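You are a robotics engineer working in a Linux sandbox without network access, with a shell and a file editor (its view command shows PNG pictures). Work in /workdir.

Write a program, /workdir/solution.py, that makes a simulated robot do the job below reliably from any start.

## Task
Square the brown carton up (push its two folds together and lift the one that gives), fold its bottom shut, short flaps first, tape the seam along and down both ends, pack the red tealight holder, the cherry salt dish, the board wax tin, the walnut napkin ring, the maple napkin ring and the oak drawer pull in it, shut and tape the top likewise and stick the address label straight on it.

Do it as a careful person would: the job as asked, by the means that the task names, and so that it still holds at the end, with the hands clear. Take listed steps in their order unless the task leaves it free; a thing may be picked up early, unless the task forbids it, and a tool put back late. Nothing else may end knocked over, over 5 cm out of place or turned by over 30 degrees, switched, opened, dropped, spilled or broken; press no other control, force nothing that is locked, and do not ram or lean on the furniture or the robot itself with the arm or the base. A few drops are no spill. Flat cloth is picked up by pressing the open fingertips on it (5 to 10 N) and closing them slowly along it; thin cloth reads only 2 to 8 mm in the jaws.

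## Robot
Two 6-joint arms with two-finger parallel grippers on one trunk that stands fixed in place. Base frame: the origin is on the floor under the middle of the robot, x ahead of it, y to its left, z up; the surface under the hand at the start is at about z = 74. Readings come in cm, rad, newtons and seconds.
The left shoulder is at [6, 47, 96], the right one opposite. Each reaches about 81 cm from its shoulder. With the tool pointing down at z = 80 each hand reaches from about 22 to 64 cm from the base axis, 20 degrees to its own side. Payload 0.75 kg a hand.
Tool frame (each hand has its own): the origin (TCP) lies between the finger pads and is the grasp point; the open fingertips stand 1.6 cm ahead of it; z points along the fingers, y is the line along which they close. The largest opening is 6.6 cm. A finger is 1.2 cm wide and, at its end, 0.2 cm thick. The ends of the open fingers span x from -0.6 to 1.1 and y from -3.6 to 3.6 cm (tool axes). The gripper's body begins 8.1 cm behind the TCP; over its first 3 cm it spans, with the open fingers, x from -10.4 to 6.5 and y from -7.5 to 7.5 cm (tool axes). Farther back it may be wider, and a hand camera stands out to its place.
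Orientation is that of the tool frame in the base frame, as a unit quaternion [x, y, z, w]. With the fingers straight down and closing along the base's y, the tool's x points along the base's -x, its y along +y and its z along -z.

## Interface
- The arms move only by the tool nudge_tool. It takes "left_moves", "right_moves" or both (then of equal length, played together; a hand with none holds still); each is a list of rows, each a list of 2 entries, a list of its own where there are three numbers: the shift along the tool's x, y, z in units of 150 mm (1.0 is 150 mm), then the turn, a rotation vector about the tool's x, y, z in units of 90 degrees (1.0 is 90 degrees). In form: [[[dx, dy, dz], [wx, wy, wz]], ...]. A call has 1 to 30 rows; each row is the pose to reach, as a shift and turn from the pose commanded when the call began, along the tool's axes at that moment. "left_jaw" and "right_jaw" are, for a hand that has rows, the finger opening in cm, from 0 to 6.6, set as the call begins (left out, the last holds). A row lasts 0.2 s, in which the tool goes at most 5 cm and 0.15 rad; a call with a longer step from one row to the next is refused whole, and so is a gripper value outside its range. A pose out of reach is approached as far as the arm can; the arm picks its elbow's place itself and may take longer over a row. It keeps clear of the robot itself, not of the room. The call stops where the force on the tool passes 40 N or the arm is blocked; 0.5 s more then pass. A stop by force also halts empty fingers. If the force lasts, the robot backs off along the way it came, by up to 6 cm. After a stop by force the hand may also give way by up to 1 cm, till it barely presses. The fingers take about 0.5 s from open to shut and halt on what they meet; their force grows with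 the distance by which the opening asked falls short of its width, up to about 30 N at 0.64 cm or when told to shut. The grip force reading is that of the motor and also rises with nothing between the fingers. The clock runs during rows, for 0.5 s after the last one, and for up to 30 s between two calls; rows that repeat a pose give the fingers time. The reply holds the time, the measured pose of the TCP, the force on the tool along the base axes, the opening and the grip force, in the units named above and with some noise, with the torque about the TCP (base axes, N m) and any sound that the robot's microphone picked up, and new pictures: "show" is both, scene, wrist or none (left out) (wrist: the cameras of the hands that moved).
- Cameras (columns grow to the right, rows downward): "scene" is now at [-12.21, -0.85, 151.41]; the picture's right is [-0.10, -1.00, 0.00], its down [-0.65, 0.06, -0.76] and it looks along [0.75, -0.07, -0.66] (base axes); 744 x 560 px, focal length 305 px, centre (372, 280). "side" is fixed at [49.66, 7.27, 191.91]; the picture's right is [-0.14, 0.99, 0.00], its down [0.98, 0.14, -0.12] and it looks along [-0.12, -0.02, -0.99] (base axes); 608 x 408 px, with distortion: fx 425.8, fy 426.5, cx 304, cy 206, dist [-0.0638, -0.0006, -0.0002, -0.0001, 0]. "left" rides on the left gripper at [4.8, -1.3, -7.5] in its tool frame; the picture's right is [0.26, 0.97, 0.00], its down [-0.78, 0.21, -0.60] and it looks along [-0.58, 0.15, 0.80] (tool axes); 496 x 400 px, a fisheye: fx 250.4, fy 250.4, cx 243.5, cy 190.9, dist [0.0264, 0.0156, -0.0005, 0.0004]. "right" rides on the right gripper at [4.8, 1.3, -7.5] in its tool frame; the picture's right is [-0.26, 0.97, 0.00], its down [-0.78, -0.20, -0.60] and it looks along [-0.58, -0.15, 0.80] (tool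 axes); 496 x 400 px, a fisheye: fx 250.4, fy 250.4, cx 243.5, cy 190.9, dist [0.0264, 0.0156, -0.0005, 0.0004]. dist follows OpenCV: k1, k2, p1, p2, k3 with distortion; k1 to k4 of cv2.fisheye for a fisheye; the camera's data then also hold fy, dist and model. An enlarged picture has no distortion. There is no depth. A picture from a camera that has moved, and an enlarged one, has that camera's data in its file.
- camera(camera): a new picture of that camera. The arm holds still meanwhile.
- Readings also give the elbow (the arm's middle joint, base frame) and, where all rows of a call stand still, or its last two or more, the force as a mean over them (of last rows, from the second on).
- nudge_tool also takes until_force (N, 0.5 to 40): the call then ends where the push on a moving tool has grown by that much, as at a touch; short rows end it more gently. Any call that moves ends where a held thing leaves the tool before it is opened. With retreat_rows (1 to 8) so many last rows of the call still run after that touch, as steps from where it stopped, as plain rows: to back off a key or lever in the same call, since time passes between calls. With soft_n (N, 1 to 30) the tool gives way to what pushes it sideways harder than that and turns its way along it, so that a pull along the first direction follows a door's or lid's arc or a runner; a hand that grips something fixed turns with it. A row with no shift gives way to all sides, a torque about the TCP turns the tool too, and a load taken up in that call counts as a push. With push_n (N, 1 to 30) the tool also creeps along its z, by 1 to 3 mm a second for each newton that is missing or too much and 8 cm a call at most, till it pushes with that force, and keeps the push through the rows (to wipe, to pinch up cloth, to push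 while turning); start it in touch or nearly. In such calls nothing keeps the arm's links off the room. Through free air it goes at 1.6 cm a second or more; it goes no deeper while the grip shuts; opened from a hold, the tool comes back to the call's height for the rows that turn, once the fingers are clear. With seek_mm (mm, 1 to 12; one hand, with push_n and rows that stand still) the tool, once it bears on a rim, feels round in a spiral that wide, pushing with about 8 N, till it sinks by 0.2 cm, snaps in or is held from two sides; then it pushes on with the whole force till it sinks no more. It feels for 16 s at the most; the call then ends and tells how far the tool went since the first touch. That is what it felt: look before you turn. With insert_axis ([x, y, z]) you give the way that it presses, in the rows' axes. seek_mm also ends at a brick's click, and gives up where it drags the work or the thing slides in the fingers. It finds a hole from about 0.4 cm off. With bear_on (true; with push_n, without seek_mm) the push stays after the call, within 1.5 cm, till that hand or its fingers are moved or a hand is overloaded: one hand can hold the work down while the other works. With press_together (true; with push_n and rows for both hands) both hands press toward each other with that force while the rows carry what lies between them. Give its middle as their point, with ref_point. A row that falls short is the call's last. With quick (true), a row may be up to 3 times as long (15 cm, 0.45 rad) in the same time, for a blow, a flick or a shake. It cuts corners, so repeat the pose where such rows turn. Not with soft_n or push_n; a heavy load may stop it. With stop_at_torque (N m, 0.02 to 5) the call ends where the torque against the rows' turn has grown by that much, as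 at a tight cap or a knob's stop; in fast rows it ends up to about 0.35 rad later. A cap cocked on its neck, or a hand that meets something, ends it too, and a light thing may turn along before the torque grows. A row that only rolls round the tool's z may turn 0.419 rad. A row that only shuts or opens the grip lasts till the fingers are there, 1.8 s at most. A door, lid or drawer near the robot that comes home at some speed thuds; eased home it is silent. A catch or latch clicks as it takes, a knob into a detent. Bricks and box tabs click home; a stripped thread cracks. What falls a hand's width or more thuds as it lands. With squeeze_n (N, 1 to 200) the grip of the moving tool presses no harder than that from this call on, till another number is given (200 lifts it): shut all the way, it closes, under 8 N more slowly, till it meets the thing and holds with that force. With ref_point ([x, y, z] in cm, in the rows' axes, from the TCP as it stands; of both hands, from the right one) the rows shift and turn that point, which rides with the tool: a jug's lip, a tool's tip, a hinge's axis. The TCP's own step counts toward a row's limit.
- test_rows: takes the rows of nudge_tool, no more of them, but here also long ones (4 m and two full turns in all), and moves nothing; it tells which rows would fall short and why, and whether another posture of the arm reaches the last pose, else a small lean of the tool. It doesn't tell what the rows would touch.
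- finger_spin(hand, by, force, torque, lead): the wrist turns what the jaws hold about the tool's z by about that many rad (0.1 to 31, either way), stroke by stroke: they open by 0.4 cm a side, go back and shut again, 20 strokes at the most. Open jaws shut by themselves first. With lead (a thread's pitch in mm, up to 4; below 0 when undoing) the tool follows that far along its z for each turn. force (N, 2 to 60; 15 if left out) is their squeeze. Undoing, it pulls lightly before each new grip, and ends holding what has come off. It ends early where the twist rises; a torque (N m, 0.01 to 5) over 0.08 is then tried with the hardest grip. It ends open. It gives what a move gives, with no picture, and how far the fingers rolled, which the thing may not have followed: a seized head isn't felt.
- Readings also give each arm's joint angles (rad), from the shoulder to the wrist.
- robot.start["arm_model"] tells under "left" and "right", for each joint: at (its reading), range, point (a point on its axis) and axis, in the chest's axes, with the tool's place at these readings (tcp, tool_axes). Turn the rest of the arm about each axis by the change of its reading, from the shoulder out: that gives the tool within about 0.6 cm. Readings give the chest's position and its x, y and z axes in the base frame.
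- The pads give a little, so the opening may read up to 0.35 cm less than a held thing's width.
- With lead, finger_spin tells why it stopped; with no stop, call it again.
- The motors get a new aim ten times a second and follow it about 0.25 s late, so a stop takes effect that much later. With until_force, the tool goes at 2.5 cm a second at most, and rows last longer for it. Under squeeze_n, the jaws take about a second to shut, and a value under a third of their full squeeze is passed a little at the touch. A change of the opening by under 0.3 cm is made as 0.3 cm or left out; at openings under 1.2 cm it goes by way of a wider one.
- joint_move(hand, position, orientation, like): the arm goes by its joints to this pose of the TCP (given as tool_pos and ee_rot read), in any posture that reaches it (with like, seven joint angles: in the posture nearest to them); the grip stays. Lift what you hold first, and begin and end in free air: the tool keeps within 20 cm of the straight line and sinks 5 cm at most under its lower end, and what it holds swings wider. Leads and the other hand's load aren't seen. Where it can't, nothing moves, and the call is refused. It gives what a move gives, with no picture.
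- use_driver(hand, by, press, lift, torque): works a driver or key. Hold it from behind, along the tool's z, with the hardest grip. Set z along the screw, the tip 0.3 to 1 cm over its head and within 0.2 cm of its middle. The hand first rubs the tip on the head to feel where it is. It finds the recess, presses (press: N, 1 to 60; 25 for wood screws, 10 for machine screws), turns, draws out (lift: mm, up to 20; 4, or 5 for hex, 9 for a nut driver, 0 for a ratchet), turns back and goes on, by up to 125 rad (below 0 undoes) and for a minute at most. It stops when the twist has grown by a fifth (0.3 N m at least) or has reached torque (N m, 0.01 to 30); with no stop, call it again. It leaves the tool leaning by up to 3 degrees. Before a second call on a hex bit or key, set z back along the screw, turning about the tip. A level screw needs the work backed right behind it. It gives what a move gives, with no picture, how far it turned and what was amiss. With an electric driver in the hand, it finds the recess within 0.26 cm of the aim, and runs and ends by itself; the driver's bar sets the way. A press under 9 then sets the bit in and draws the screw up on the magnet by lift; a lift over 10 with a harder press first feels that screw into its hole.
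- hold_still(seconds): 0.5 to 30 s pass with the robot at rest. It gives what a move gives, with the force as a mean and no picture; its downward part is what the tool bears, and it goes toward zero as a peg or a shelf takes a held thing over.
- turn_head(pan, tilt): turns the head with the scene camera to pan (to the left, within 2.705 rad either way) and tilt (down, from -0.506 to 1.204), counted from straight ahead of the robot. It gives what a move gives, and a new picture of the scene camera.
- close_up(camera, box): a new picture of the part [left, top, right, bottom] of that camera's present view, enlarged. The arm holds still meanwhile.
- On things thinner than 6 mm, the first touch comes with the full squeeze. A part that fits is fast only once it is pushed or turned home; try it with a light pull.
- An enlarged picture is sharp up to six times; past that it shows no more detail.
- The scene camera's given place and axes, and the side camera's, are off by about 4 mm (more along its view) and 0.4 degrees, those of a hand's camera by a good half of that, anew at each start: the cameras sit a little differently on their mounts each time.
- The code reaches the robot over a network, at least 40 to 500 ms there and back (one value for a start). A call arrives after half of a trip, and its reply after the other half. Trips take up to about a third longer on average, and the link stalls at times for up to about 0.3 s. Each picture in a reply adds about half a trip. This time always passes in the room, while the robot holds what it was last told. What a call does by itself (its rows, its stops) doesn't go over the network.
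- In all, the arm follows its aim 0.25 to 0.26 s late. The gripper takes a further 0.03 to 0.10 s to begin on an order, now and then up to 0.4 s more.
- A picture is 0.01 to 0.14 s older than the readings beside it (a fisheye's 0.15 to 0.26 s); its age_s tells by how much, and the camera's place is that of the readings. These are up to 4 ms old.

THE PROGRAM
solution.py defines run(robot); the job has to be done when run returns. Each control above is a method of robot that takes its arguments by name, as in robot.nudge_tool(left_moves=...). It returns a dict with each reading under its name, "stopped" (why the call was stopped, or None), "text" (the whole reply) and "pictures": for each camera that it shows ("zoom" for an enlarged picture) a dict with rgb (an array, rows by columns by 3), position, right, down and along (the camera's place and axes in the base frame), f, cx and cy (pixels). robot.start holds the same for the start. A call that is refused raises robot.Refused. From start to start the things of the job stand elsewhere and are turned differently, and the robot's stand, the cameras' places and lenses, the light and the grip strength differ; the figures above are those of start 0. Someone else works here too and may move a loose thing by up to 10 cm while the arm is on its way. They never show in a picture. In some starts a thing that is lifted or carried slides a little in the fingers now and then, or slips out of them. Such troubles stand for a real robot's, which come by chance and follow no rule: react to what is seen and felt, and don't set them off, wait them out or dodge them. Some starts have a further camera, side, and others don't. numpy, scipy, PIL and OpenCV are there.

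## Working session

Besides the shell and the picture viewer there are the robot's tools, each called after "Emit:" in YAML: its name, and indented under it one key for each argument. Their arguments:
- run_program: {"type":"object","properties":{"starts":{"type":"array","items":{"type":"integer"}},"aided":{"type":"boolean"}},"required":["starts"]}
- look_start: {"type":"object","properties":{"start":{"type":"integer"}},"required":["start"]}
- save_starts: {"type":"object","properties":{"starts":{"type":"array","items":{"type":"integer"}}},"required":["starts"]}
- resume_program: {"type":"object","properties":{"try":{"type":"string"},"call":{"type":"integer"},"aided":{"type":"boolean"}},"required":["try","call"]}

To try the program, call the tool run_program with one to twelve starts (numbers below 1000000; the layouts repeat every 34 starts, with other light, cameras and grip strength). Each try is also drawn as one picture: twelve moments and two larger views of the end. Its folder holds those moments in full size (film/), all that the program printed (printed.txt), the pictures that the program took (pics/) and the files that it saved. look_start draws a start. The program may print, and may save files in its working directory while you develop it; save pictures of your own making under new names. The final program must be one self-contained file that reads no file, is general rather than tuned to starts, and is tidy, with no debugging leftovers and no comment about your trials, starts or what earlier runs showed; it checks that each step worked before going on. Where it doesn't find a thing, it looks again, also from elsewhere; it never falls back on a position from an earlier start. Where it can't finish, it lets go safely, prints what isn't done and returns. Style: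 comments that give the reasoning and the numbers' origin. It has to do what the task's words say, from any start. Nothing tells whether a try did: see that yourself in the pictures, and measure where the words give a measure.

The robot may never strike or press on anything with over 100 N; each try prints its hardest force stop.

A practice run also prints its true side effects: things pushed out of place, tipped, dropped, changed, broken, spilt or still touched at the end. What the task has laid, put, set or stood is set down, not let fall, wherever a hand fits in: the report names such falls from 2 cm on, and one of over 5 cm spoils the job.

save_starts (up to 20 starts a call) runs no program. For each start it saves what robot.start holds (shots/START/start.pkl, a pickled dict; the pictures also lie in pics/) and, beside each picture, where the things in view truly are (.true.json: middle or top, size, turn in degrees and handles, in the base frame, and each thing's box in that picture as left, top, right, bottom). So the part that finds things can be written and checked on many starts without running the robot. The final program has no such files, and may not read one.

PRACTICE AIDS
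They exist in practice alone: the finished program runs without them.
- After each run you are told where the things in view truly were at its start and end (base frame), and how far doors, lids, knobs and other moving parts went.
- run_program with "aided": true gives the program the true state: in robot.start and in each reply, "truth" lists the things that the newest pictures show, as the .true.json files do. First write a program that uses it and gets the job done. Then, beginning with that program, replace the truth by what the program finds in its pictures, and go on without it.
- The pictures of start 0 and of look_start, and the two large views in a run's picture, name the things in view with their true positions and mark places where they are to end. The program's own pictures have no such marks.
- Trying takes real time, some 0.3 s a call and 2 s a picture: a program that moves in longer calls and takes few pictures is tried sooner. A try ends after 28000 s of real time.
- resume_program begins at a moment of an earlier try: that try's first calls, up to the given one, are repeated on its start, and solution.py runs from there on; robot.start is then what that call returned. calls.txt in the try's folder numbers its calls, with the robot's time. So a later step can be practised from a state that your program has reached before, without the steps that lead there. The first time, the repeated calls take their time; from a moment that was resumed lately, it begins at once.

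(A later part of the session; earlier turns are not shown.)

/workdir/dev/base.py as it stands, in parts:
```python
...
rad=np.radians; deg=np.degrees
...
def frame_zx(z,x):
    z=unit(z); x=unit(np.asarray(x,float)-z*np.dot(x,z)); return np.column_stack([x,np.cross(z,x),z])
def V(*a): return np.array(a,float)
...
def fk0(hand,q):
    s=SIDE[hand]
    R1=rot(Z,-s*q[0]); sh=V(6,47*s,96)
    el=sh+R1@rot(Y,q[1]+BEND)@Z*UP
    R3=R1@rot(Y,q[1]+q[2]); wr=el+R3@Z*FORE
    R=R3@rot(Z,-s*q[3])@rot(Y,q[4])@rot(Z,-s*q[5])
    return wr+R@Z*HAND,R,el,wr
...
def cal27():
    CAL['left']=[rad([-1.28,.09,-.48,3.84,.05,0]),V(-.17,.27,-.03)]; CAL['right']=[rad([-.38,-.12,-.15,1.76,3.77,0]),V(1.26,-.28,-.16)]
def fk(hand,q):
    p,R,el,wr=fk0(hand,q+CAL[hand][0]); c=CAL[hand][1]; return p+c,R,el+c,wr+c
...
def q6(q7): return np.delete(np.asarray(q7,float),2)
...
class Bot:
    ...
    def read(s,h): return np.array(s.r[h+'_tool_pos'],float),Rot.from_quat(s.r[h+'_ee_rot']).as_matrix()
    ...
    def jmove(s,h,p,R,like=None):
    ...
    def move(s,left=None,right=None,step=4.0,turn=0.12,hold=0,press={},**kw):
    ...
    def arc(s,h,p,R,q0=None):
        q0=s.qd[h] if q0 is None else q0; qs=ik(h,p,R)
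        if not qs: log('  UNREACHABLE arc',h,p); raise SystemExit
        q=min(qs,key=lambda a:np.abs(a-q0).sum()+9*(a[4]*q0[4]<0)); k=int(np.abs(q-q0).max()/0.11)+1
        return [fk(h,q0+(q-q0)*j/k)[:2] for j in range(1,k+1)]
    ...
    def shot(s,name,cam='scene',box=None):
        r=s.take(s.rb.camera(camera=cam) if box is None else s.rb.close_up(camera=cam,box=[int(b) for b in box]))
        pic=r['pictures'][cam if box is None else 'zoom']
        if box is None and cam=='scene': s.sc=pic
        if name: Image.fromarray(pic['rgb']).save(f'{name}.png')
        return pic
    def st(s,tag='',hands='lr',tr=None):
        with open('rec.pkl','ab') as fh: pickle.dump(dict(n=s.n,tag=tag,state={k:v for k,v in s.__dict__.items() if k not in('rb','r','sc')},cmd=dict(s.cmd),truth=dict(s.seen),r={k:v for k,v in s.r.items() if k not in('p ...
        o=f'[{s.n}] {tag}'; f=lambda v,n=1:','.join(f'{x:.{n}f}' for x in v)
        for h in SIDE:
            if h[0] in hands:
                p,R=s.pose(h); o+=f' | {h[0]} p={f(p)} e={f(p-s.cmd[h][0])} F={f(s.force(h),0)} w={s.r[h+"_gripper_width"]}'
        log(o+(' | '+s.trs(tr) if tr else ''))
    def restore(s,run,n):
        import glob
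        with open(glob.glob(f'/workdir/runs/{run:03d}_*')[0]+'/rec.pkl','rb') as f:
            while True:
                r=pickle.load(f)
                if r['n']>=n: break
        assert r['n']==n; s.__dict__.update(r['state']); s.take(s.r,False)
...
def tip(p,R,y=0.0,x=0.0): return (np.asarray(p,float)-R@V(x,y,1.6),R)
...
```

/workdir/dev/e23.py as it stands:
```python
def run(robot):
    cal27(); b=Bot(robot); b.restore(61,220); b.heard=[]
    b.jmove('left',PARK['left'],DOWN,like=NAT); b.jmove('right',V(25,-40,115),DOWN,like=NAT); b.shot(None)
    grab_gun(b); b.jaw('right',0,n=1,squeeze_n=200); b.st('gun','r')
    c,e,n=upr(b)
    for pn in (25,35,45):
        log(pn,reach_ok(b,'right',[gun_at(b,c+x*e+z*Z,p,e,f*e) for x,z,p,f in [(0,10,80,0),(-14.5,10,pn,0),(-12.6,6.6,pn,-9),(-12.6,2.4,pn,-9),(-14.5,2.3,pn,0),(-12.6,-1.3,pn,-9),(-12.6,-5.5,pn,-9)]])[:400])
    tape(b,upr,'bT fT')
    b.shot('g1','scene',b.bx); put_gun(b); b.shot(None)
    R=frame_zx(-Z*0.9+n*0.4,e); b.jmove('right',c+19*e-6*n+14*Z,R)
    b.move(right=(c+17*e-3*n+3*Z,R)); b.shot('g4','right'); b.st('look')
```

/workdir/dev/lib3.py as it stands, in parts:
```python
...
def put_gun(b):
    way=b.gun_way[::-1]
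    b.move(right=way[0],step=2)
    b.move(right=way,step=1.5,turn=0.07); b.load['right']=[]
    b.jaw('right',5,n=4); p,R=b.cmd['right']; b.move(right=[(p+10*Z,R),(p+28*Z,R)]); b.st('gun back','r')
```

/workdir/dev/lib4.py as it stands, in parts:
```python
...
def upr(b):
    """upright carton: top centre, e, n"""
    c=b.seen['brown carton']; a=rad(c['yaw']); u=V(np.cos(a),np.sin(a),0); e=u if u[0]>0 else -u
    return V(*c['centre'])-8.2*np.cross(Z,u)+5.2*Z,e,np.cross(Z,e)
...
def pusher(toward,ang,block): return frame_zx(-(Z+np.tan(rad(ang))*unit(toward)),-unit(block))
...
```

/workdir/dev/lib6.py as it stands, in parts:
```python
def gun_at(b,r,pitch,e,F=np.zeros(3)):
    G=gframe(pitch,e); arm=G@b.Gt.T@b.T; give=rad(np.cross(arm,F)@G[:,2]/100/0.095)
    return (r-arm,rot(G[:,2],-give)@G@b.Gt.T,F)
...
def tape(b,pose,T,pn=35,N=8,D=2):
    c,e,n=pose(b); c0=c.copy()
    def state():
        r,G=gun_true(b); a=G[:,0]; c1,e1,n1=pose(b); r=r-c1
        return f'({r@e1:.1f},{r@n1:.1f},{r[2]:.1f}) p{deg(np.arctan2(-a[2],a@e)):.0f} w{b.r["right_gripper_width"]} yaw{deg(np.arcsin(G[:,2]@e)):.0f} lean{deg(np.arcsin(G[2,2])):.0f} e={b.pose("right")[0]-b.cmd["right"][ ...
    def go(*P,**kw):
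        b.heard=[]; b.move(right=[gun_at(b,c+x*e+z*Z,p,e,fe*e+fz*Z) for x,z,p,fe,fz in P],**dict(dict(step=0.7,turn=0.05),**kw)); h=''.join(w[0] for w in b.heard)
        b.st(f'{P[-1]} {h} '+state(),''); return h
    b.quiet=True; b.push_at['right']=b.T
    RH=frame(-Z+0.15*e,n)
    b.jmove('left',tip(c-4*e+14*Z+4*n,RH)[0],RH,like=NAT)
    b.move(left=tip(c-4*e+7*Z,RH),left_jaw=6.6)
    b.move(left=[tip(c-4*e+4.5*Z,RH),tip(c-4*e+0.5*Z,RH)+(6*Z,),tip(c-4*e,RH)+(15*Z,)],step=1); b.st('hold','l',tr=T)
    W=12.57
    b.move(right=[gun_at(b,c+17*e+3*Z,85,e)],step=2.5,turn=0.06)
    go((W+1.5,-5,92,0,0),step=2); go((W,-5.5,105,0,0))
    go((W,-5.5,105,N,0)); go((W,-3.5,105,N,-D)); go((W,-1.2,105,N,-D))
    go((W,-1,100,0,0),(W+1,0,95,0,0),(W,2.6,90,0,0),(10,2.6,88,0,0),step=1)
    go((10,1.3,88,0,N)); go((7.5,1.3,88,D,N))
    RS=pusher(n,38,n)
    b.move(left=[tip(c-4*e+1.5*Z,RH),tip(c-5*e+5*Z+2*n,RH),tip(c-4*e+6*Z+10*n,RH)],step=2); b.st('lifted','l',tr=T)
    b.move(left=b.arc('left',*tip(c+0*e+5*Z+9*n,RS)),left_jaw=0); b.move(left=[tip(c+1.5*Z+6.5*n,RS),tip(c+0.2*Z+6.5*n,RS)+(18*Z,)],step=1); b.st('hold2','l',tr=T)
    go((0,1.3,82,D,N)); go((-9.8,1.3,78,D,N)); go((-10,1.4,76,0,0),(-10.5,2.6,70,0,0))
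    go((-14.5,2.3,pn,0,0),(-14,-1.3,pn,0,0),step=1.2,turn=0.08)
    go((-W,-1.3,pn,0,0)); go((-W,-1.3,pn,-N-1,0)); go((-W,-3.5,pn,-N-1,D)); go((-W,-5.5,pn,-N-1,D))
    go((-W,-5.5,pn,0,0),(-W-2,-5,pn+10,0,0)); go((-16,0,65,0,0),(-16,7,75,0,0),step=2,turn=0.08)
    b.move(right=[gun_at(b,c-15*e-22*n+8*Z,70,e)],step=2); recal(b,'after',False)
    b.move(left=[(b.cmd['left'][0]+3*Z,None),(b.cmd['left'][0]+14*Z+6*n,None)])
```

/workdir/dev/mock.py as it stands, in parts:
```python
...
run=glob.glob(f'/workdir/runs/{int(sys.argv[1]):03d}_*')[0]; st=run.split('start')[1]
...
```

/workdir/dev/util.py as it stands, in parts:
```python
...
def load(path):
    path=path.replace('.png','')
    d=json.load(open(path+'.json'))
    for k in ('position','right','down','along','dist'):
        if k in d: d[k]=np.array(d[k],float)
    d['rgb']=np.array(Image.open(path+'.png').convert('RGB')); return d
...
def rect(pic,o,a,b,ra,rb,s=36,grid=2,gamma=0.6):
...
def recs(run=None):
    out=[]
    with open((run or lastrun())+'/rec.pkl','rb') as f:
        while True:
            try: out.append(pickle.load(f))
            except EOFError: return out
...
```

View /workdir/runs/062_start27/g4.png

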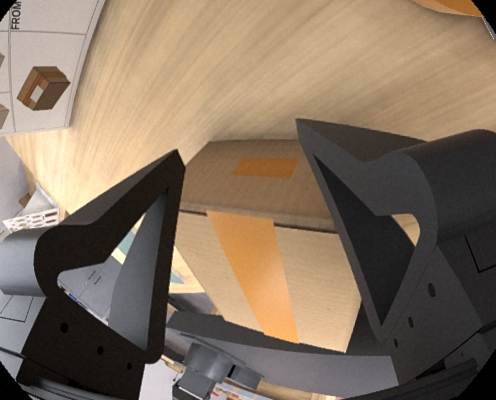

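```bash
cd /workdir; cut -c1-200 runs/054_start27/log.txt | tail -48; echo; cut -c1-170 runs/053_start27/log.txt | tail -32
```

```text
   TCP in gun frame [-20.33  -3.3    0.62] slant 34 yaw -2 w 2.17 M [0.01, 0.1, 0.15]
[21] (7.5, -6, 105) y5  (12.7,-0.6,-7.2) p95 w2.32 yaw5 lean2 e=[ 1.31 -1.51 -0.01]
[22] (7.5, -3.5, 105) y5  (12.6,-0.8,-4.9) p95 w2.32 yaw5 lean1 e=[ 1.22 -1.46 -0.16]
[23] (13.8, -6, 88) y0  (13.9,0.5,-6.5) p88 w2.17 yaw1 lean1 e=[ 0.02  0.07 -0.25]
[24] (7.5, -6, 105) y-5  (12.8,0.1,-7.3) p95 w2.28 yaw-5 lean2 e=[ 1.48 -1.5   0.21]
[25] (7.5, -3.5, 105) y-5  (12.6,-0.5,-5.1) p96 w2.3 yaw-5 lean1 e=[ 1.4  -1.65 -0.18]
[26] (13.8, -6, 88) y0  (13.9,0.5,-6.6) p88 w2.17 yaw0 lean1 e=[ 0.03  0.07 -0.19]
[27] (7.5, -6, 113) y0  (12.6,-0.1,-8.0) p103 w2.3 yaw1 lean3 e=[ 1.48 -1.64  0.15]
[28] (7.5, -3.5, 113) y0  (12.5,-0.5,-5.8) p103 w2.31 yaw1 lean2 e=[ 1.44 -1.79 -0.15]
[29] (13.8, -6, 88) y0  (13.9,0.9,-7.0) p88 w2.17 yaw0 lean3 e=[-0.04  0.08 -0.28]
[30] (7.5, -6, 113) y5  (12.8,0.4,-8.2) p102 w2.32 yaw6 lean5 e=[ 1.38 -1.5   0.23]
[31] (7.5, -3.5, 113) y5  (12.7,-0.1,-6.1) p102 w2.32 yaw6 lean4 e=[ 1.27 -1.62 -0.13]
[32] (13.8, -6, 88) y0  (13.6,1.1,-7.1) p89 w2.17 yaw0 lean4 e=[-0.01 -0.03 -0.23]
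[33] (6, -6, 118) y5  (12.7,0.5,-9.4) p103 w2.44 yaw6 lean6 e=[ 1.63 -1.81  0.25]
[34] (6, -3.5, 118) y5  (12.8,-0.0,-7.4) p102 w2.44 yaw7 lean5 e=[ 1.51 -1.97 -0.14]
[35] (13.8, -6, 88) y0  (13.7,1.6,-7.5) p88 w2.17 yaw0 lean5 e=[ 0.    0.02 -0.29]
[36] (6, 0.3, 118) y5 r (12.6,0.6,-3.6) p102 w2.46 yaw7 lean6 e=[ 1.46 -1.66  0.05]
[37] (8.5, 1.6, 102) y2.5  (12.6,1.5,-0.8) p92 w2.39 yaw4 lean6 e=[ 0.51 -0.53  0.  ]
[38] (6.5, 1.2, 90) y0  (12.6,1.0,-0.8) p79 w2.37 yaw0 lean6 e=[ 1.46 -1.39 -0.37]
[39] (4, 0.4, 78) y0 rr (12.3,1.2,0.4) p64 w2.38 yaw-2 lean6 e=[ 2.26 -1.82  0.34]
[40] (2, 0, 70) y0 r (7.0,2.3,1.4) p58 w2.39 yaw-3 lean6 e=[ 0.19 -0.33  1.33]
[44] (-5, 0, 60) y0 rr (-0.1,1.8,1.4) p48 w2.39 yaw-4 lean4 e=[ 0.27 -0.24  0.53]
[45] (-11, 0, 45) y0 r (-7.7,2.6,1.4) p37 w2.28 yaw-5 lean5 e=[0.17 0.03 0.55]
[46] (-12.5, 0, 38) y0  (-9.8,2.6,1.4) p33 w2.24 yaw-5 lean5 e=[0.24 0.11 0.79]
[47] (-13.5, 0, 34) y0  (-10.8,2.6,1.4) p29 w2.21 yaw-6 lean4 e=[0.28 0.14 0.74]
[48] (-13, -0.8, 32) y0  (-10.5,2.5,1.4) p26 w2.21 yaw-7 lean3 e=[-0.26  0.08  1.03]
[49] (-10.3, -0.8, 30) y0  (-8.1,2.6,1.3) p25 w2.21 yaw-7 lean4 e=[-0.14  0.14  1.22]
[50] (-10.3, -3, 30) y0  (-6.9,3.3,1.4) p18 w2.27 yaw-9 lean3 e=[-0.11  0.3   1.34]
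[51] (-10.3, -5.5, 30) y0  (-6.0,3.2,1.4) p12 w2.41 yaw-9 lean1 e=[-0.27  0.43  1.62]
[52] (-14, -5.5, 32) y0 r (-8.4,2.1,1.5) p13 w2.53 yaw-6 lean1 e=[0.51 0.06 1.25]
[53] (-16, 6, 70) y0 r (-16.4,0.8,4.0) p73 w2.18 yaw-1 lean4 e=[ 0.09 -0.11 -0.04]
[55] away rigid -16.8,3.0 roller -17.1,-20.7,1.1 p 73 lean 5 | l p=42.0,3.5,94.0 e=0.2,-0.4,1.5 F=0,-1,12 w=0.0 | r p=11.4,-14.7,115.6 e=0.2,-0.1,0.0 F=-1,2,-3 w=2.18 | C [35.5, -10.2, 87.1] yaw -22 t
[61] gun back | r p=37.2,-28.6,104.4 e=-0.2,-0.0,0.0 F=1,0,-2 w=4.96
[64] look | l p=36.2,22.0,106.1 e=0.2,0.0,0.1 F=-0,1,-1 w=0.0 | r p=53.1,-11.6,94.4 e=-0.1,0.2,0.1 F=1,1,2 w=4.96

   TCP in gun frame [-21.07  -3.16   0.96] slant 38 yaw 5 w 2.37 M [0.2, 0.21, 0.23]
  text: right hand out of reach, approached as far as the arm can: row 2 (row 2: the arm would meet the robot's body; short by 0.9 cm and 0.0 rad)
N[-1.  0.] p30 i2.0: (-12.7,-2.2) p32 w2.37 yaw0 lean1 roll:r(-12.7,-5.3) p32 w2.37 yaw-0 lean1 3: 4.5: 6: 9:s 12:
N[-1.  0.] p12 i2.0: r(-12.5,-1.5) p13 w2.37 yaw0 lean2 roll:r(-11.9,-4.6) p13 w2.35 yaw2 lean2 4.5: 8:
N[0. 1.] p70 i0.25: (6.2,1.4) p67 w2.24 yaw0 lean-0 roll:(3.8,1.4) p65 w2.18 yaw-0 lean0 3: 4.5: 6: 9: 12:
N[0. 1.] p70 i0.5: (6.9,1.4) p65 w2.18 yaw-0 lean2 roll:(4.0,1.4) p65 w2.18 yaw-1 lean2 3: 4.5: 6: 9: 12:
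N[0. 1.] p70 i0.9: (7.2,1.4) p64 w2.18 yaw-1 lean3 roll:(4.7,1.4) p63 w2.18 yaw-1 lean1 3: 4.5: 6: 9: 12:
N[0. 1.] p100 i0.9: r(-0.2,1.4) p95 w2.17 yaw1 lean3 roll:r(-2.8,1.5) p94 w2.16 yaw2 lean3 3: 4.5: 6: 9: 12:s
N[0. 1.] p115 i1.1: r(-3.8,1.4) p114 w2.18 yaw2 lean1 roll:(-6.3,1.3) p113 w2.21 yaw2 lean-0 3: 4.5: 6: 9: 12:s
N[0. 1.] p125 i1.4: r(-6.5,1.5) p127 w2.23 yaw2 lean-0 roll:r(-9.4,1.4) p126 w2.24 yaw2 lean-0 3: 4.5: 6: 9: 12:s
[117] end | l p=41.9,3.4,94.0 e=0.1,-0.5,1.5 F=-0,-0,12 w=0.0 | r p=43.5,-5.6,120.9 e=1.0,-0.3,-0.3 F=-4,-4,-9 w=2.17
```

```bash
cd /workdir/dev; python3 - <<'E'
s=open('lib6.py').read()
a=s.index("    W=12.57"); z=s.index("    b.move(right=[gun_at(b,c-15*e")
s=s[:a]+'''    W=12.6
    b.move(right=[gun_at(b,c+17*e+3*Z,85,e)],step=2.5,turn=0.06)
    go((W+1.5,-3.5,92,0,0),step=2); go((W,-4.2,103,0,0))
    go((W,-4.2,103,N,0))
    for z in (-3,-2,-1,0): go((W,z,103,N,0))
    for ph,p in ((25,101),(45,98)): go((11.35+1.25*np.cos(rad(ph)),0.1+1.25*np.sin(rad(ph)),p,N*np.cos(rad(ph)),N*np.sin(rad(ph))))
    go((11,1.3,93,2,N)); go((8,1.35,88,0,N))
    RS=pusher(n,38,n)
    b.move(left=[tip(c-4*e+1.5*Z,RH),tip(c-5*e+5*Z+2*n,RH),tip(c-4*e+6*Z+10*n,RH)],step=2); b.st('lifted','l',tr=T)
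    b.move(left=b.arc('left',*tip(c+0*e+5*Z+9*n,RS)),left_jaw=0); b.move(left=[tip(c+1.5*Z+6.5*n,RS),tip(c+0.2*Z+6.5*n,RS)+(18*Z,)],step=1); b.st('hold2','l',tr=T)
    go((0,1.35,82,0,N)); go((-9.5,1.35,72,0,N)); go((-11.3,1.35,65,0,N))
    go((-12.3,0.9,60,-3,4),(-W,0,55,-3,0)); go((-W,-0.8,pn,-N,0))
    for z in (-2,-3,-4.2): go((-W,z,pn,-N,0))
    go((-W,-4.2,pn,0,0),(-W-2,-4,pn+10,0,0)); go((-16,0,65,0,0),(-16,7,75,0,0),step=2,turn=0.08)
'''+s[z:]
open('lib6.py','w').write(s)
open('e24.py','w').write('''def run(robot):
    cal27(); b=Bot(robot); b.restore(62,232); b.heard=[]
    c,e,n=upr(b)
    tape(b,upr,'bT fT',pn=45)
    b.shot('g1','scene',b.bx); put_gun(b); b.shot(None)
    R=frame_zx(-Z*0.9+n*0.4,e); b.jmove('right',c+19*e-6*n+14*Z,R)
    b.move(right=(c+17*e-3*n+3*Z,R)); b.shot('g4','right'); b.st('look')
''')
E
./mk.sh lib2.py lib3.py lib4.py lib5.py lib6.py e24.py; python3 mock.py 62 232
```

```text
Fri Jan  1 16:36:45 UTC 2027
mock ok
```

Emit:
resume_program:
  try: "062_start27"
  call: 307
  aided: true

```text
start 27: the program ran to its end; ended at 758 s after 32 calls; force stops 0; side effects: none; picture: runs/063_start27/film.png
truly, at the start (base frame, cm): brown carton middle [37.0, 18.4, 74.2], turned -89.0 degrees; red tealight holder middle [51.9, 47.2, 76.9], turned -100.0 degrees; brown carton inside top [32.6, 18.3, 82.3], turned -89.0 degrees; cherry salt dish middle [33.2, 41.6, 76.7], turned -100.0 degrees; board wax tin middle [50.4, 38.6, 76.3], turned -100.0 degrees; walnut napkin ring middle [34.8, 50.3, 76.7], turned -100.0 degrees; maple napkin ring middle [41.8, 40.1, 76.7], turned -100.0 degrees; oak drawer pull middle [43.4, 48.7, 76.9], turned -100.0 degrees; address label middle [49.7, -41.0, 81.5], turned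 -90.0 degrees; brown carton back bottom flap middle [28.3, 2.2, 75.1], turned to 0.0 degrees (shut 90.0, open 0.0); brown carton back wall middle [37.4, 2.4, 75.1], turned to 178.0 degrees (shut 90.0, open 0.0); brown carton back top flap middle [46.5, 2.6, 75.1], turned to 0.0 degrees (shut 90.0, open 0.0); brown carton front bottom flap middle [27.9, 18.2, 74.2], turned to 0.0 degrees (shut 90.0, open 0.0); brown carton left bottom flap middle [28.2, 21.2, 74.8], turned to 0.0 degrees (shut 90.0, open 0.0); brown carton left wall middle [37.0, 21.4, 74.8], turned to 2.0 degrees (shut 90.0, open 0.0); brown carton front top flap middle [46.2, 18.6, 74.2], turned to 0.0 degrees (shut 90.0, open 0.0)
truly, at the end (base frame, cm): brown carton middle [28.9, -5.0, 79.2], turned 149.0 degrees; red tealight holder middle [35.6, 5.2, 76.0], turned -123.0 degrees; board wax tin middle [40.1, 1.7, 75.9], turned -141.0 degrees; walnut napkin ring middle [26.4, 2.3, 76.2], turned -166.0 degrees; maple napkin ring middle [36.8, -4.1, 76.2], turned -132.0 degrees; oak drawer pull middle [31.5, -1.1, 76.1], turned -150.0 degrees; address label middle [49.7, -41.0, 81.5], turned -90.0 degrees; brown carton back top flap middle [35.7, 6.2, 86.7], turned to 53.2 degrees (shut 90.0, open 0.0); brown carton left top flap middle [39.3, -1.7, 84.1], turned to 87.4 degrees (shut 90.0, open 0.0); brown carton back wall middle [37.4, 9.0, 79.2], turned to 90.1 degrees (shut 90.0, open 0.0); brown carton front top flap middle [30.4, -2.7, 87.3], turned to 42.3 degrees (shut 90.0, open 0.0); brown carton right top flap middle [27.1, 5.7, 84.1], turned to 87.4 degrees (shut 90.0, open 0.0); brown carton left wall middle [42.8, -3.8, 79.2], turned to 89.9 degrees (shut 90.0, open 0.0); label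 feeder middle [53.0, -41.0, 77.7], turned -90.0 degrees; brown carton back bottom flap middle [35.3, 5.5, 74.2], turned to 90.0 degrees (shut 90.0, open 0.0); brown carton right wall middle [23.6, 7.8, 79.2], turned to 89.9 degrees (shut 90.0, open 0.0)
truly, parts that move: brown carton back bottom flap turns from 90 (shut) to 0 (open) degrees: 0 at the start, 0 to 90 on the way, 90 at the end; brown carton back wall turns from 90 (shut) to 0 (open) degrees: 178 at the start, 90 to 178 on the way, 90.1 at the end; brown carton back top flap turns from 90 (shut) to 0 (open) degrees: 0 at the start, 0 to 90.3 on the way, 53.2 at the end; brown carton front bottom flap turns from 90 (shut) to 0 (open) degrees: 0 at the start, 0 to 90 on the way, 90 at the end; brown carton left bottom flap turns from 90 (shut) to 0 (open) degrees: 0 at the start, 0 to 89.7 on the way, 89.7 at the end; brown carton left wall turns from 90 (shut) to 0 (open) degrees: 2 at the start, 2 to 89.9 on the way, 89.9 at the end; brown carton front top flap turns from 90 (shut) to 0 (open) degrees: 0 at the start, 0 to 90.1 on the way, 42.3 at the end; brown carton left top flap turns from 90 (shut) to 0 (open) degrees: 87.3 at the start, 87.3 to 90.1 on the way, 87.4 at the end
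```

```bash
cd /workdir; cut -c1-200 runs/063_start27/log.txt; rm -f /tmp/m.png; python3 dev/util.py 2 560 'g*.png'
```

```text
[235] hold | l p=31.7,1.9,86.2 e=-0.0,-0.1,0.2 F=0,1,15 w=6.44 | C [31.1, -7.2, 79.2] yaw 149 tilt 90 bT=90 fT=90
[237] (14.1, -3.5, 92, 0, 0)  (14.0,0.0,-4.0) p93 w2.17 yaw0 lean0 e=[ 0.  -0.02 -0.25] dc=[0. 0. 0.]
[238] (12.6, -4.2, 103, 0, 0)  (12.6,0.3,-4.5) p104 w2.17 yaw1 lean1 e=[ 0.12 -0.08 -0.01] dc=[0. 0. 0.]
[239] (12.6, -4.2, 103, 8, 0) r (12.8,0.1,-4.5) p104 w2.58 yaw-0 lean1 e=[ 0.37 -0.19 0.19] dc=[0. 0. 0.]
[240] (12.6, -3, 103, 8, 0)  (12.7,-0.3,-3.6) p104 w2.59 yaw-1 lean0 e=[ 0.25 -0.3 -0.07] dc=[0. 0. 0.]
[241] (12.6, -2, 103, 8, 0)  (12.7,-0.3,-2.6) p104 w2.59 yaw-1 lean0 e=[ 0.18 -0.31 -0.07] dc=[0. 0. 0.]
[242] (12.6, -1, 103, 8, 0)  (12.6,-0.4,-1.6) p104 w2.59 yaw-0 lean-0 e=[ 0.28 -0.29 -0.15] dc=[0. 0. 0.]
[243] (12.6, 0, 103, 8, 0)  (12.7,-0.3,-0.5) p104 w2.59 yaw-1 lean0 e=[ 0.19 -0.3 -0.04] dc=[0. 0. 0.]
[244] (np.float64(12.482884733795812), np.float64(0.6282728271758743), 101, np.float64(7.2504622962931995), np.float64(3.3809460939255955))  (12.8,-0.5,-0.8) p99 w2.59 yaw-0 lean-1 e=[-0.37 0.2 -0.64]
[245] (np.float64(12.233883476483184), np.float64(0.9838834764831843), 98, np.float64(5.656854249492381), np.float64(5.65685424949238))  (12.7,-0.6,-1.0) p94 w2.58 yaw-1 lean-2 e=[-0.86 0.66 -1.1 ] dc
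[246] (11, 1.3, 93, 2, 8)  (12.7,-0.0,-1.2) p88 w2.3 yaw-0 lean1 e=[-0.14 -0.07 -1.41] dc=[0. 0. 0.]
[247] (8, 1.35, 88, 0, 8)  (12.8,0.2,-0.9) p78 w2.27 yaw-0 lean2 e=[ 0.85 -0.97 -1.37] dc=[0. 0. 0.]
[248] lifted | l p=36.9,10.6,92.0 e=0.0,-0.0,0.0 F=4,-4,-1 w=6.57 | C [29.0, -5.2, 79.2] yaw 149 tilt 90 bT=53 fT=53
[250] hold2 | l p=38.9,6.0,85.8 e=-0.2,-0.2,-0.0 F=1,-3,14 w=0.0 | C [29.0, -5.2, 79.2] yaw 149 tilt 90 bT=90 fT=53
[251] (0, 1.35, 82, 0, 8) r (12.6,-0.6,-0.1) p65 w2.46 yaw-1 lean1 e=[ 2.6 -1.95 -1.4 ] dc=[-2.1 2.  0. ]
[252] (-9.5, 1.35, 72, 0, 8) s (-1.7,-1.0,0.6) p63 w2.39 yaw-0 lean-1 e=[ 1.09 -0.44 -0.61] dc=[-2.1 2.  0. ]
[253] (-11.3, 1.35, 65, 0, 8)  (-4.7,-0.9,0.6) p59 w2.37 yaw0 lean-1 e=[ 1.04 -0.29 -0.68] dc=[-2.1 2.  0. ]
[254] (-12.6, 0, 55, -3, 0)  (-5.5,-1.2,1.0) p47 w2.17 yaw2 lean-1 e=[ 1.02 -0.13 0.28] dc=[-2.1 2.  0. ]
[255] (-12.6, -0.8, 45, -8, 0)  (-2.0,-0.8,3.2) p29 w2.18 yaw2 lean-1 e=[ 2.64 -0.42 0.35] dc=[-2.1 2.  0. ]
[256] (-12.6, -2, 45, -8, 0)  (-1.9,-0.8,2.0) p28 w2.18 yaw2 lean-1 e=[ 2.61 -0.43 0.19] dc=[-2.1 2.  0. ]
[257] (-12.6, -3, 45, -8, 0)  (-1.8,-0.7,1.4) p27 w2.18 yaw2 lean-1 e=[ 2.57 -0.35 0.4 ] dc=[-2.1 2.  0. ]
[258] (-12.6, -4.2, 45, -8, 0)  (-1.4,-0.2,1.4) p25 w2.17 yaw0 lean-1 e=[ 2.39 -0.27 0.83] dc=[-2.1 2.  0. ]
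[259] (-14.6, -4, 55, 0, 0)  (-4.3,0.6,1.5) p36 w2.45 yaw-3 lean1 e=[0.8 0.02 2.32] dc=[-2.1 2.  0. ]
[260] (-16, 7, 75, 0, 0)  (-12.7,0.2,5.4) p75 w2.16 yaw-0 lean3 e=[ 0.06 -0.07 -0.06] dc=[-2.1 2.  0. ]
  after TCP in gun frame [-21.61  -3.29   1.15] slant 36 yaw -2 w 2.16 M [0.13, 0.27, 0.09]
  stopped: row 27 (right hand): the held thing left the tool
[264] STOP | l p=42.3,11.4,100.3 e=-0.0,-0.0,0.4 F=2,-2,0 w=0.0 | r p=55.2,-31.1,102.9 e=0.0,0.0,0.0 F=-1,-0,-0 w=0.0
1
```

View /tmp/m.png

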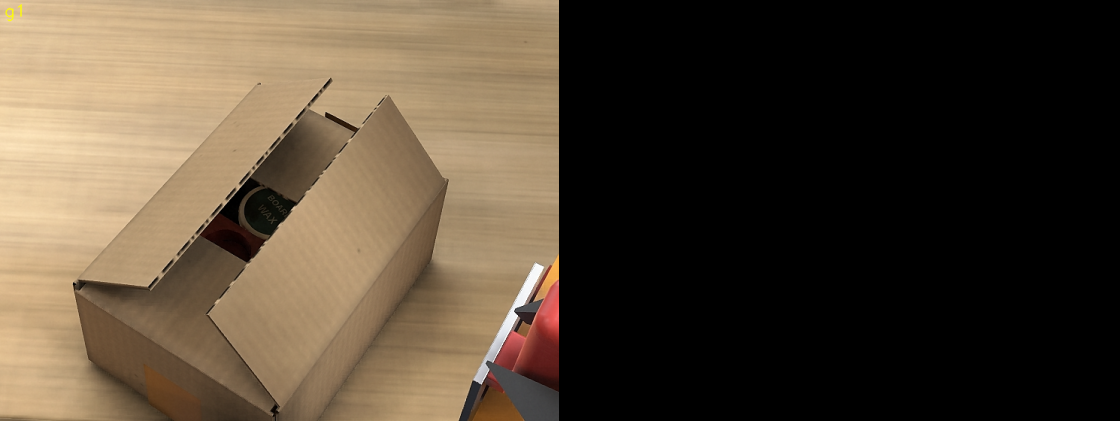

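```bash
cd /workdir/dev
python3 - <<'E'
s=open('lib6.py').read()
a=s.index("    W=12.6"); z=s.index("    b.move(right=[gun_at(b,c-15*e")
s=s[:a]+'''    W=12.6
    b.move(right=[gun_at(b,c+17*e+3*Z,85,e)],step=2.5,turn=0.06)
    go((W+1.5,-3.5,92,0,0),step=2); go((W,-4.2,103,0,0))
    go((W,-4.2,103,N,0))
    for z in (-1,0.3,0.8): go((W,z,103,N,0))
    go((W-0.3,1.3,100,N/2,0)); go((W-0.8,2.2,95,0,0),(10.3,2.2,90,0,0))
    go((10.3,1.35,88,0,N)); go((7,1.35,88,0,N))
    RS=pusher(n,38,n)
    b.move(left=[tip(c-4*e+1.5*Z,RH),tip(c-5*e+5*Z+2*n,RH),tip(c-4*e+6*Z+10*n,RH)],step=2); b.st('lifted','l',tr=T)
    b.move(left=b.arc('left',*tip(c+0*e+5*Z+9*n,RS)),left_jaw=0); b.move(left=[tip(c+1.5*Z+6.5*n,RS),tip(c+0.2*Z+6.5*n,RS)+(18*Z,)],step=1); b.st('hold2','l',tr=T)
    go((0,1.35,82,0,N)); go((-9.5,1.35,72,0,N)); go((-11.3,1.35,65,0,N))
    go((-12,1.35,60,0,N/2),(-14,1.3,55,0,0)); go((-14,-1.3,pn,0,0),(-W,-1.3,pn,0,0)); go((-W,-1.3,pn,-N,0))
    for z in (-2.3,-3.3,-4,-4.7): go((-W,z,pn,-N,0))
    go((-W,-4.7,pn,0,0),(-W-2,-4,pn+10,0,0)); go((-16,0,65,0,0),(-16,7,75,0,0),step=2,turn=0.08)
'''+s[z:]
s=s.replace("b.st(f'{P[-1]} {h} '","b.st(f'{np.round(P[-1],1)} {h} '")
open('lib6.py','w').write(s)
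E
./mk.sh lib2.py lib3.py lib4.py lib5.py lib6.py e24.py; python3 mock.py 62 232
```

```text
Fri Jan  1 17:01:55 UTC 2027
mock ok
```

Emit:
resume_program:
  try: "062_start27"
  call: 307
  aided: true

```text
start 27: the program ran to its end; ended at 776 s after 41 calls; force stops 0; side effects: none; picture: runs/064_start27/film.png
truly, at the start (base frame, cm): brown carton middle [37.0, 18.4, 74.2], turned -89.0 degrees; red tealight holder middle [51.9, 47.2, 76.9], turned -100.0 degrees; brown carton inside top [32.6, 18.3, 82.3], turned -89.0 degrees; cherry salt dish middle [33.2, 41.6, 76.7], turned -100.0 degrees; board wax tin middle [50.4, 38.6, 76.3], turned -100.0 degrees; walnut napkin ring middle [34.8, 50.3, 76.7], turned -100.0 degrees; maple napkin ring middle [41.8, 40.1, 76.7], turned -100.0 degrees; oak drawer pull middle [43.4, 48.7, 76.9], turned -100.0 degrees; address label middle [49.7, -41.0, 81.5], turned -90.0 degrees; brown carton back bottom flap middle [28.3, 2.2, 75.1], turned to 0.0 degrees (shut 90.0, open 0.0); brown carton back wall middle [37.4, 2.4, 75.1], turned to 178.0 degrees (shut 90.0, open 0.0); brown carton back top flap middle [46.5, 2.6, 75.1], turned to 0.0 degrees (shut 90.0, open 0.0); brown carton front bottom flap middle [27.9, 18.2, 74.2], turned to 0.0 degrees (shut 90.0, open 0.0); brown carton left bottom flap middle [28.2, 21.2, 74.8], turned to 0.0 degrees (shut 90.0, open 0.0); brown carton left wall middle [37.0, 21.4, 74.8], turned to 2.0 degrees (shut 90.0, open 0.0); brown carton front top flap middle [46.2, 18.6, 74.2], turned to 0.0 degrees (shut 90.0, open 0.0)
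truly, at the end (base frame, cm): brown carton middle [31.1, -7.2, 79.2], turned 149.0 degrees; board wax tin middle [42.2, -0.5, 75.9], turned -141.0 degrees; maple napkin ring middle [38.9, -6.2, 76.2], turned -132.0 degrees; oak drawer pull middle [33.6, -3.3, 76.1], turned -150.0 degrees; address label middle [49.7, -41.0, 81.5], turned -90.0 degrees; brown carton left wall middle [44.9, -6.0, 79.2], turned to 90.0 degrees (shut 90.0, open 0.0); brown carton left top flap middle [41.4, -3.9, 83.9], turned to 90.0 degrees (shut 90.0, open 0.0); brown carton left bottom flap middle [41.4, -3.9, 74.5], turned to 89.7 degrees (shut 90.0, open 0.0); brown carton front top flap middle [33.2, -3.8, 84.3], turned to 90.2 degrees (shut 90.0, open 0.0); red tape gun middle [47.7, -27.1, 76.9], turned 4.0 degrees; brown carton back top flap middle [37.4, 3.3, 84.3], turned to 90.3 degrees (shut 90.0, open 0.0); brown carton front bottom flap middle [33.2, -3.8, 74.2], turned to 90.0 degrees (shut 90.0, open 0.0); brown carton back wall middle [39.5, 6.8, 79.2], turned to 90.0 degrees (shut 90.0, open 0.0); brown carton back bottom flap middle [37.4, 3.3, 74.2], turned to 90.0 degrees (shut 90.0, open 0.0); brown carton right top flap middle [29.2, 3.4, 83.9], turned to 90.0 degrees (shut 90.0, open 0.0); brown carton right bottom flap middle [29.2, 3.4, 74.5], turned to 89.7 degrees (shut 90.0, open 0.0)
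truly, parts that move: brown carton back bottom flap turns from 90 (shut) to 0 (open) degrees: 0 at the start, 0 to 90 on the way, 90 at the end; brown carton back wall turns from 90 (shut) to 0 (open) degrees: 178 at the start, 90 to 178 on the way, 90 at the end; brown carton back top flap turns from 90 (shut) to 0 (open) degrees: 0 at the start, 0 to 90.3 on the way, 90.3 at the end; brown carton front bottom flap turns from 90 (shut) to 0 (open) degrees: 0 at the start, 0 to 90 on the way, 90 at the end; brown carton left bottom flap turns from 90 (shut) to 0 (open) degrees: 0 at the start, 0 to 89.7 on the way, 89.7 at the end; brown carton left wall turns from 90 (shut) to 0 (open) degrees: 2 at the start, 2 to 90 on the way, 90 at the end; brown carton front top flap turns from 90 (shut) to 0 (open) degrees: 0 at the start, 0 to 90.3 on the way, 90.2 at the end; brown carton right top flap turns from 90 (shut) to 0 (open) degrees: 87.3 at the start, 87.3 to 90 on the way, 90 at the end
```

```bash
cd /workdir; cut -c1-200 runs/064_start27/log.txt; rm -f /tmp/m.png; python3 dev/util.py 2 560 'g*.png'
```

```text
[235] hold | l p=31.7,2.0,86.1 e=0.0,-0.1,0.2 F=1,-2,16 w=6.47 | C [31.1, -7.2, 79.2] yaw 149 tilt 90 bT=90 fT=90
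[237] [14.1 -3.5 92.   0.   0. ]  (14.1,-0.1,-3.7) p92 w2.17 yaw0 lean-0 e=[-0.04 -0.05 -0.21] dc=[0. 0. 0.]
[238] [ 12.6  -4.2 103.    0.    0. ]  (12.7,0.1,-4.3) p103 w2.17 yaw0 lean0 e=[ 0.05 -0.03 -0.06] dc=[0. 0. 0.]
[239] [ 12.6  -4.2 103.    8.    0. ] r (12.6,-0.0,-4.0) p105 w2.58 yaw-1 lean0 e=[ 0.4 -0.22 0.21] dc=[0. 0. 0.]
[240] [ 12.6  -1.  103.    8.    0. ]  (12.7,-0.4,-1.2) p104 w2.58 yaw-1 lean-0 e=[ 0.24 -0.33 -0.14] dc=[0. 0. 0.]
[241] [ 12.6   0.3 103.    8.    0. ]  (6.9,-0.4,3.2) p118 w2.32 yaw-0 lean-2 e=[-0.85 0.87 0.63] dc=[0. 0. 0.]
[242] [ 12.6   0.8 103.    8.    0. ] s (4.2,0.1,4.3) p123 w2.17 yaw-1 lean-1 e=[-1.7  1.79 0.18] dc=[0. 0. 0.]
[243] [ 12.3   1.3 100.    4.    0. ]  (7.8,-0.3,2.1) p110 w2.17 yaw-0 lean-1 e=[-0.91 0.82 -0.24] dc=[0. 0. 0.]
[244] [10.3  2.2 90.   0.   0. ]  (10.5,-0.3,1.3) p89 w2.17 yaw0 lean-0 e=[-0.03 0.03 -0.36] dc=[0. 0. 0.]
[245] [10.3  1.4 88.   0.   8. ] r (10.9,-0.1,1.3) p86 w2.17 yaw1 lean0 e=[-0.18 0.  0.41] dc=[0. 0. 0.]
[246] [ 7.   1.4 88.   0.   8. ] r (8.5,-0.0,1.4) p85 w2.17 yaw0 lean1 e=[ 0.26 -0.36 0.45] dc=[0. 0. 0.]
[247] lifted | l p=36.8,10.6,92.0 e=0.0,0.0,0.1 F=3,-5,0 w=6.57 | C [31.1, -7.2, 79.2] yaw 149 tilt 90 bT=90 fT=90
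[249] hold2 | l p=39.0,6.5,85.8 e=-0.2,0.2,-0.0 F=-1,4,20 w=0.0 | C [31.1, -7.2, 79.2] yaw 149 tilt 90 bT=90 fT=90
[250] [ 0.   1.4 82.   0.   8. ] rr (0.6,-0.3,1.4) p82 w2.17 yaw0 lean-0 e=[ 0.2 -0.37 0.38] dc=[0. 0. 0.]
[251] [-9.5  1.4 72.   0.   8. ] rrr (-9.1,-0.0,1.4) p73 w2.17 yaw0 lean-0 e=[ 0.56 -0.08 0.38] dc=[0. 0. 0.]
[252] [-11.3   1.4  65.    0.    8. ] r (-13.3,-0.6,-0.5) p71 w2.17 yaw1 lean-1 e=[-0.24 -0.  -1.14] dc=[0. 0. 0.]
[253] [-14.    1.3  55.    0.    0. ]  (-13.7,0.3,1.2) p55 w2.17 yaw-0 lean1 e=[0.01 0.12 0.09] dc=[0. 0. 0.]
[254] [-12.6  -1.3  45.    0.    0. ]  (-12.6,0.1,-1.4) p45 w2.17 yaw0 lean1 e=[-0.23 0.1  0.22] dc=[0. 0. 0.]
[255] [-12.6  -1.3  45.   -8.    0. ] r (-13.0,-1.6,-1.6) p47 w2.6 yaw6 lean-1 e=[-0.02 0.04 0.37] dc=[0. 0. 0.]
[256] [-12.6  -2.3  45.   -8.    0. ] r (-13.0,-2.0,-2.5) p47 w2.63 yaw6 lean-2 e=[-0.17 0.08 0.27] dc=[0. 0. 0.]
[257] [-12.6  -3.3  45.   -8.    0. ] s (-13.1,-1.9,-3.2) p46 w2.65 yaw6 lean-2 e=[-0.29 0.17 0.56] dc=[0. 0. 0.]
[258] [-12.6  -4.   45.   -8.    0. ]  (-12.9,-1.9,-3.1) p45 w2.65 yaw5 lean-2 e=[-0.59 0.29 1. ] dc=[0. 0. 0.]
[259] [-12.6  -4.7  45.   -8.    0. ]  (-12.8,-2.1,-4.3) p44 w2.65 yaw5 lean-3 e=[-0.6  0.28 0.51] dc=[0. 0. 0.]
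[260] [-14.6  -4.   55.    0.    0. ]  (-17.7,-0.8,-6.1) p66 w2.42 yaw1 lean-1 e=[ 0.06 -0.13 -0.19] dc=[0. 0. 0.]
[261] [-16   7  75   0   0]  (-17.9,1.6,6.1) p81 w2.3 yaw-1 lean5 e=[-0.02 0.07 0. ] dc=[0. 0. 0.]
  after TCP in gun frame [-20.85  -3.25   0.95] slant 38 yaw 4 w 2.3 M [0.13, 0.23, 0.06]
[269] gun back | r p=41.0,-28.9,104.3 e=-0.1,0.2,0.0 F=-0,0,-2 w=4.98
[273] look | l p=42.3,11.4,100.6 e=0.0,0.1,0.7 F=3,-2,0 w=0.0 | r p=48.3,-11.4,87.4 e=-0.1,0.1,0.0 F=0,2,2 w=4.98
2
```

View /tmp/m.png

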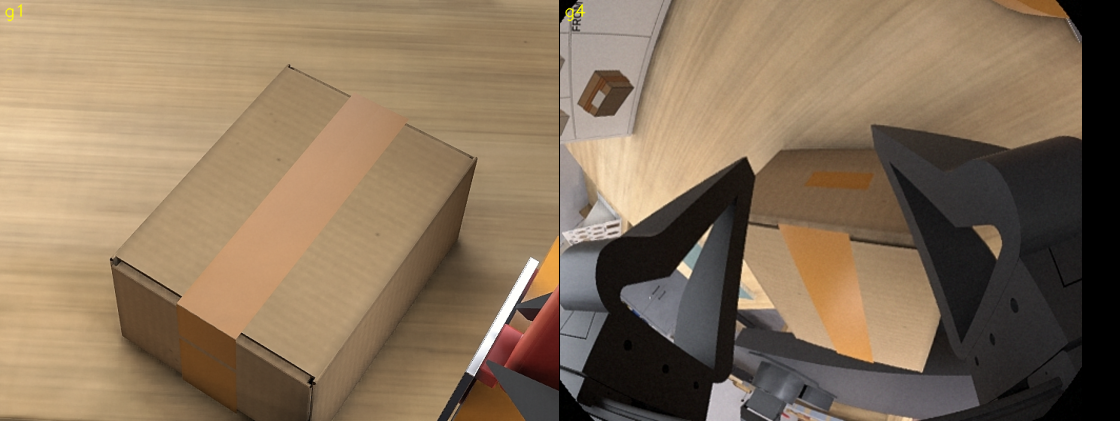

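```bash
cd /workdir; cat > /tmp/r.py <<'E'
import sys; sys.path.insert(0,'/workdir/dev')
from util import *
cal27()
def handpic(run,h='right'):
    f=sorted(glob.glob(run+f'/pics/*_{h}.png'))[-1]; pic=load(f); r=recs(run)[-1]['r']
    q=q6(r[h+'_joint angles']); p0,R0=fk0(h,q)[:2]; p1,R1=fk(h,q)[:2]; M=R1@R0.T
    pic['position']=p1+M@(pic['position']-p0)
    for k in('right','down','along'): pic[k]=M@pic[k]
    return pic
c=V(35.4,-0.25,84.4); e=V(np.cos(rad(-31)),np.sin(rad(-31)),0); n=np.cross(Z,e)
ims=[]
for r in sys.argv[1:]:
    run=glob.glob(f'/workdir/runs/{r}_*')[0]
    ims.append(rect(handpic(run),c+11.35*e,n,-Z,(-5,5),(-2,11),s=30,grid=1,gamma=0.7))
    f=sorted(glob.glob(run+'/pics/*zoom.png'))[-1]
    ims.append(rect(load(f),c-11.35*e,n,-Z,(-5,5),(-2,11),s=30,grid=1,gamma=0.7))
Image.fromarray(np.hstack(ims)).save('/tmp/m.png')
E
python3 /tmp/r.py 062 064
```

```text
(no output)
```

View /tmp/m.png

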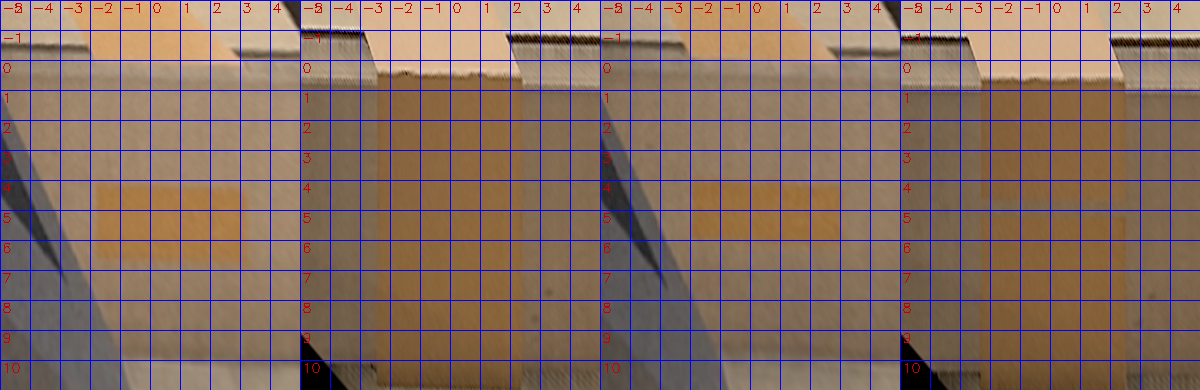

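```bash
cd /workdir/dev; python3 - <<'E'
s=open('lib6.py').read()
a=s.index("    go((W+1.5,-3.5,92"); z=s.index("    go((10.3,1.35,88,0,N))")
s=s[:a]+'''    go((W+1.5,-2,92,0,0),step=2); go((W,-2.0,103,0,0))
    go((W,-2.0,103,N,0))
    for z in (-3,-4,-5,-3,-1.5,-0.7): go((W,z,103,N,0))
    go((W,-0.7,100,0,0),(W+0.5,0.5,97,0,0),(W-0.5,2.4,95,0,0),(10.3,2.4,90,0,0))
'''+s[z:]
s=s.replace("go((-W,-1.3,pn,-N,0))\n    for z in (-2.3,-3.3,-4,-4.7): go((-W,z,pn,-N,0))","go((-W,-1.3,pn,-6,0))\n    for z in (-2,-2.7,-3.4,-4.1,-4.8): go((-W,z,pn,-6,0))")
open('lib6.py','w').write(s)
E
sed -i 's/pn=45/pn=35/' e24.py; ./mk.sh lib2.py lib3.py lib4.py lib5.py lib6.py e24.py; python3 mock.py 62 232
```

```text
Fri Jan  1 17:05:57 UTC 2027
mock ok
```

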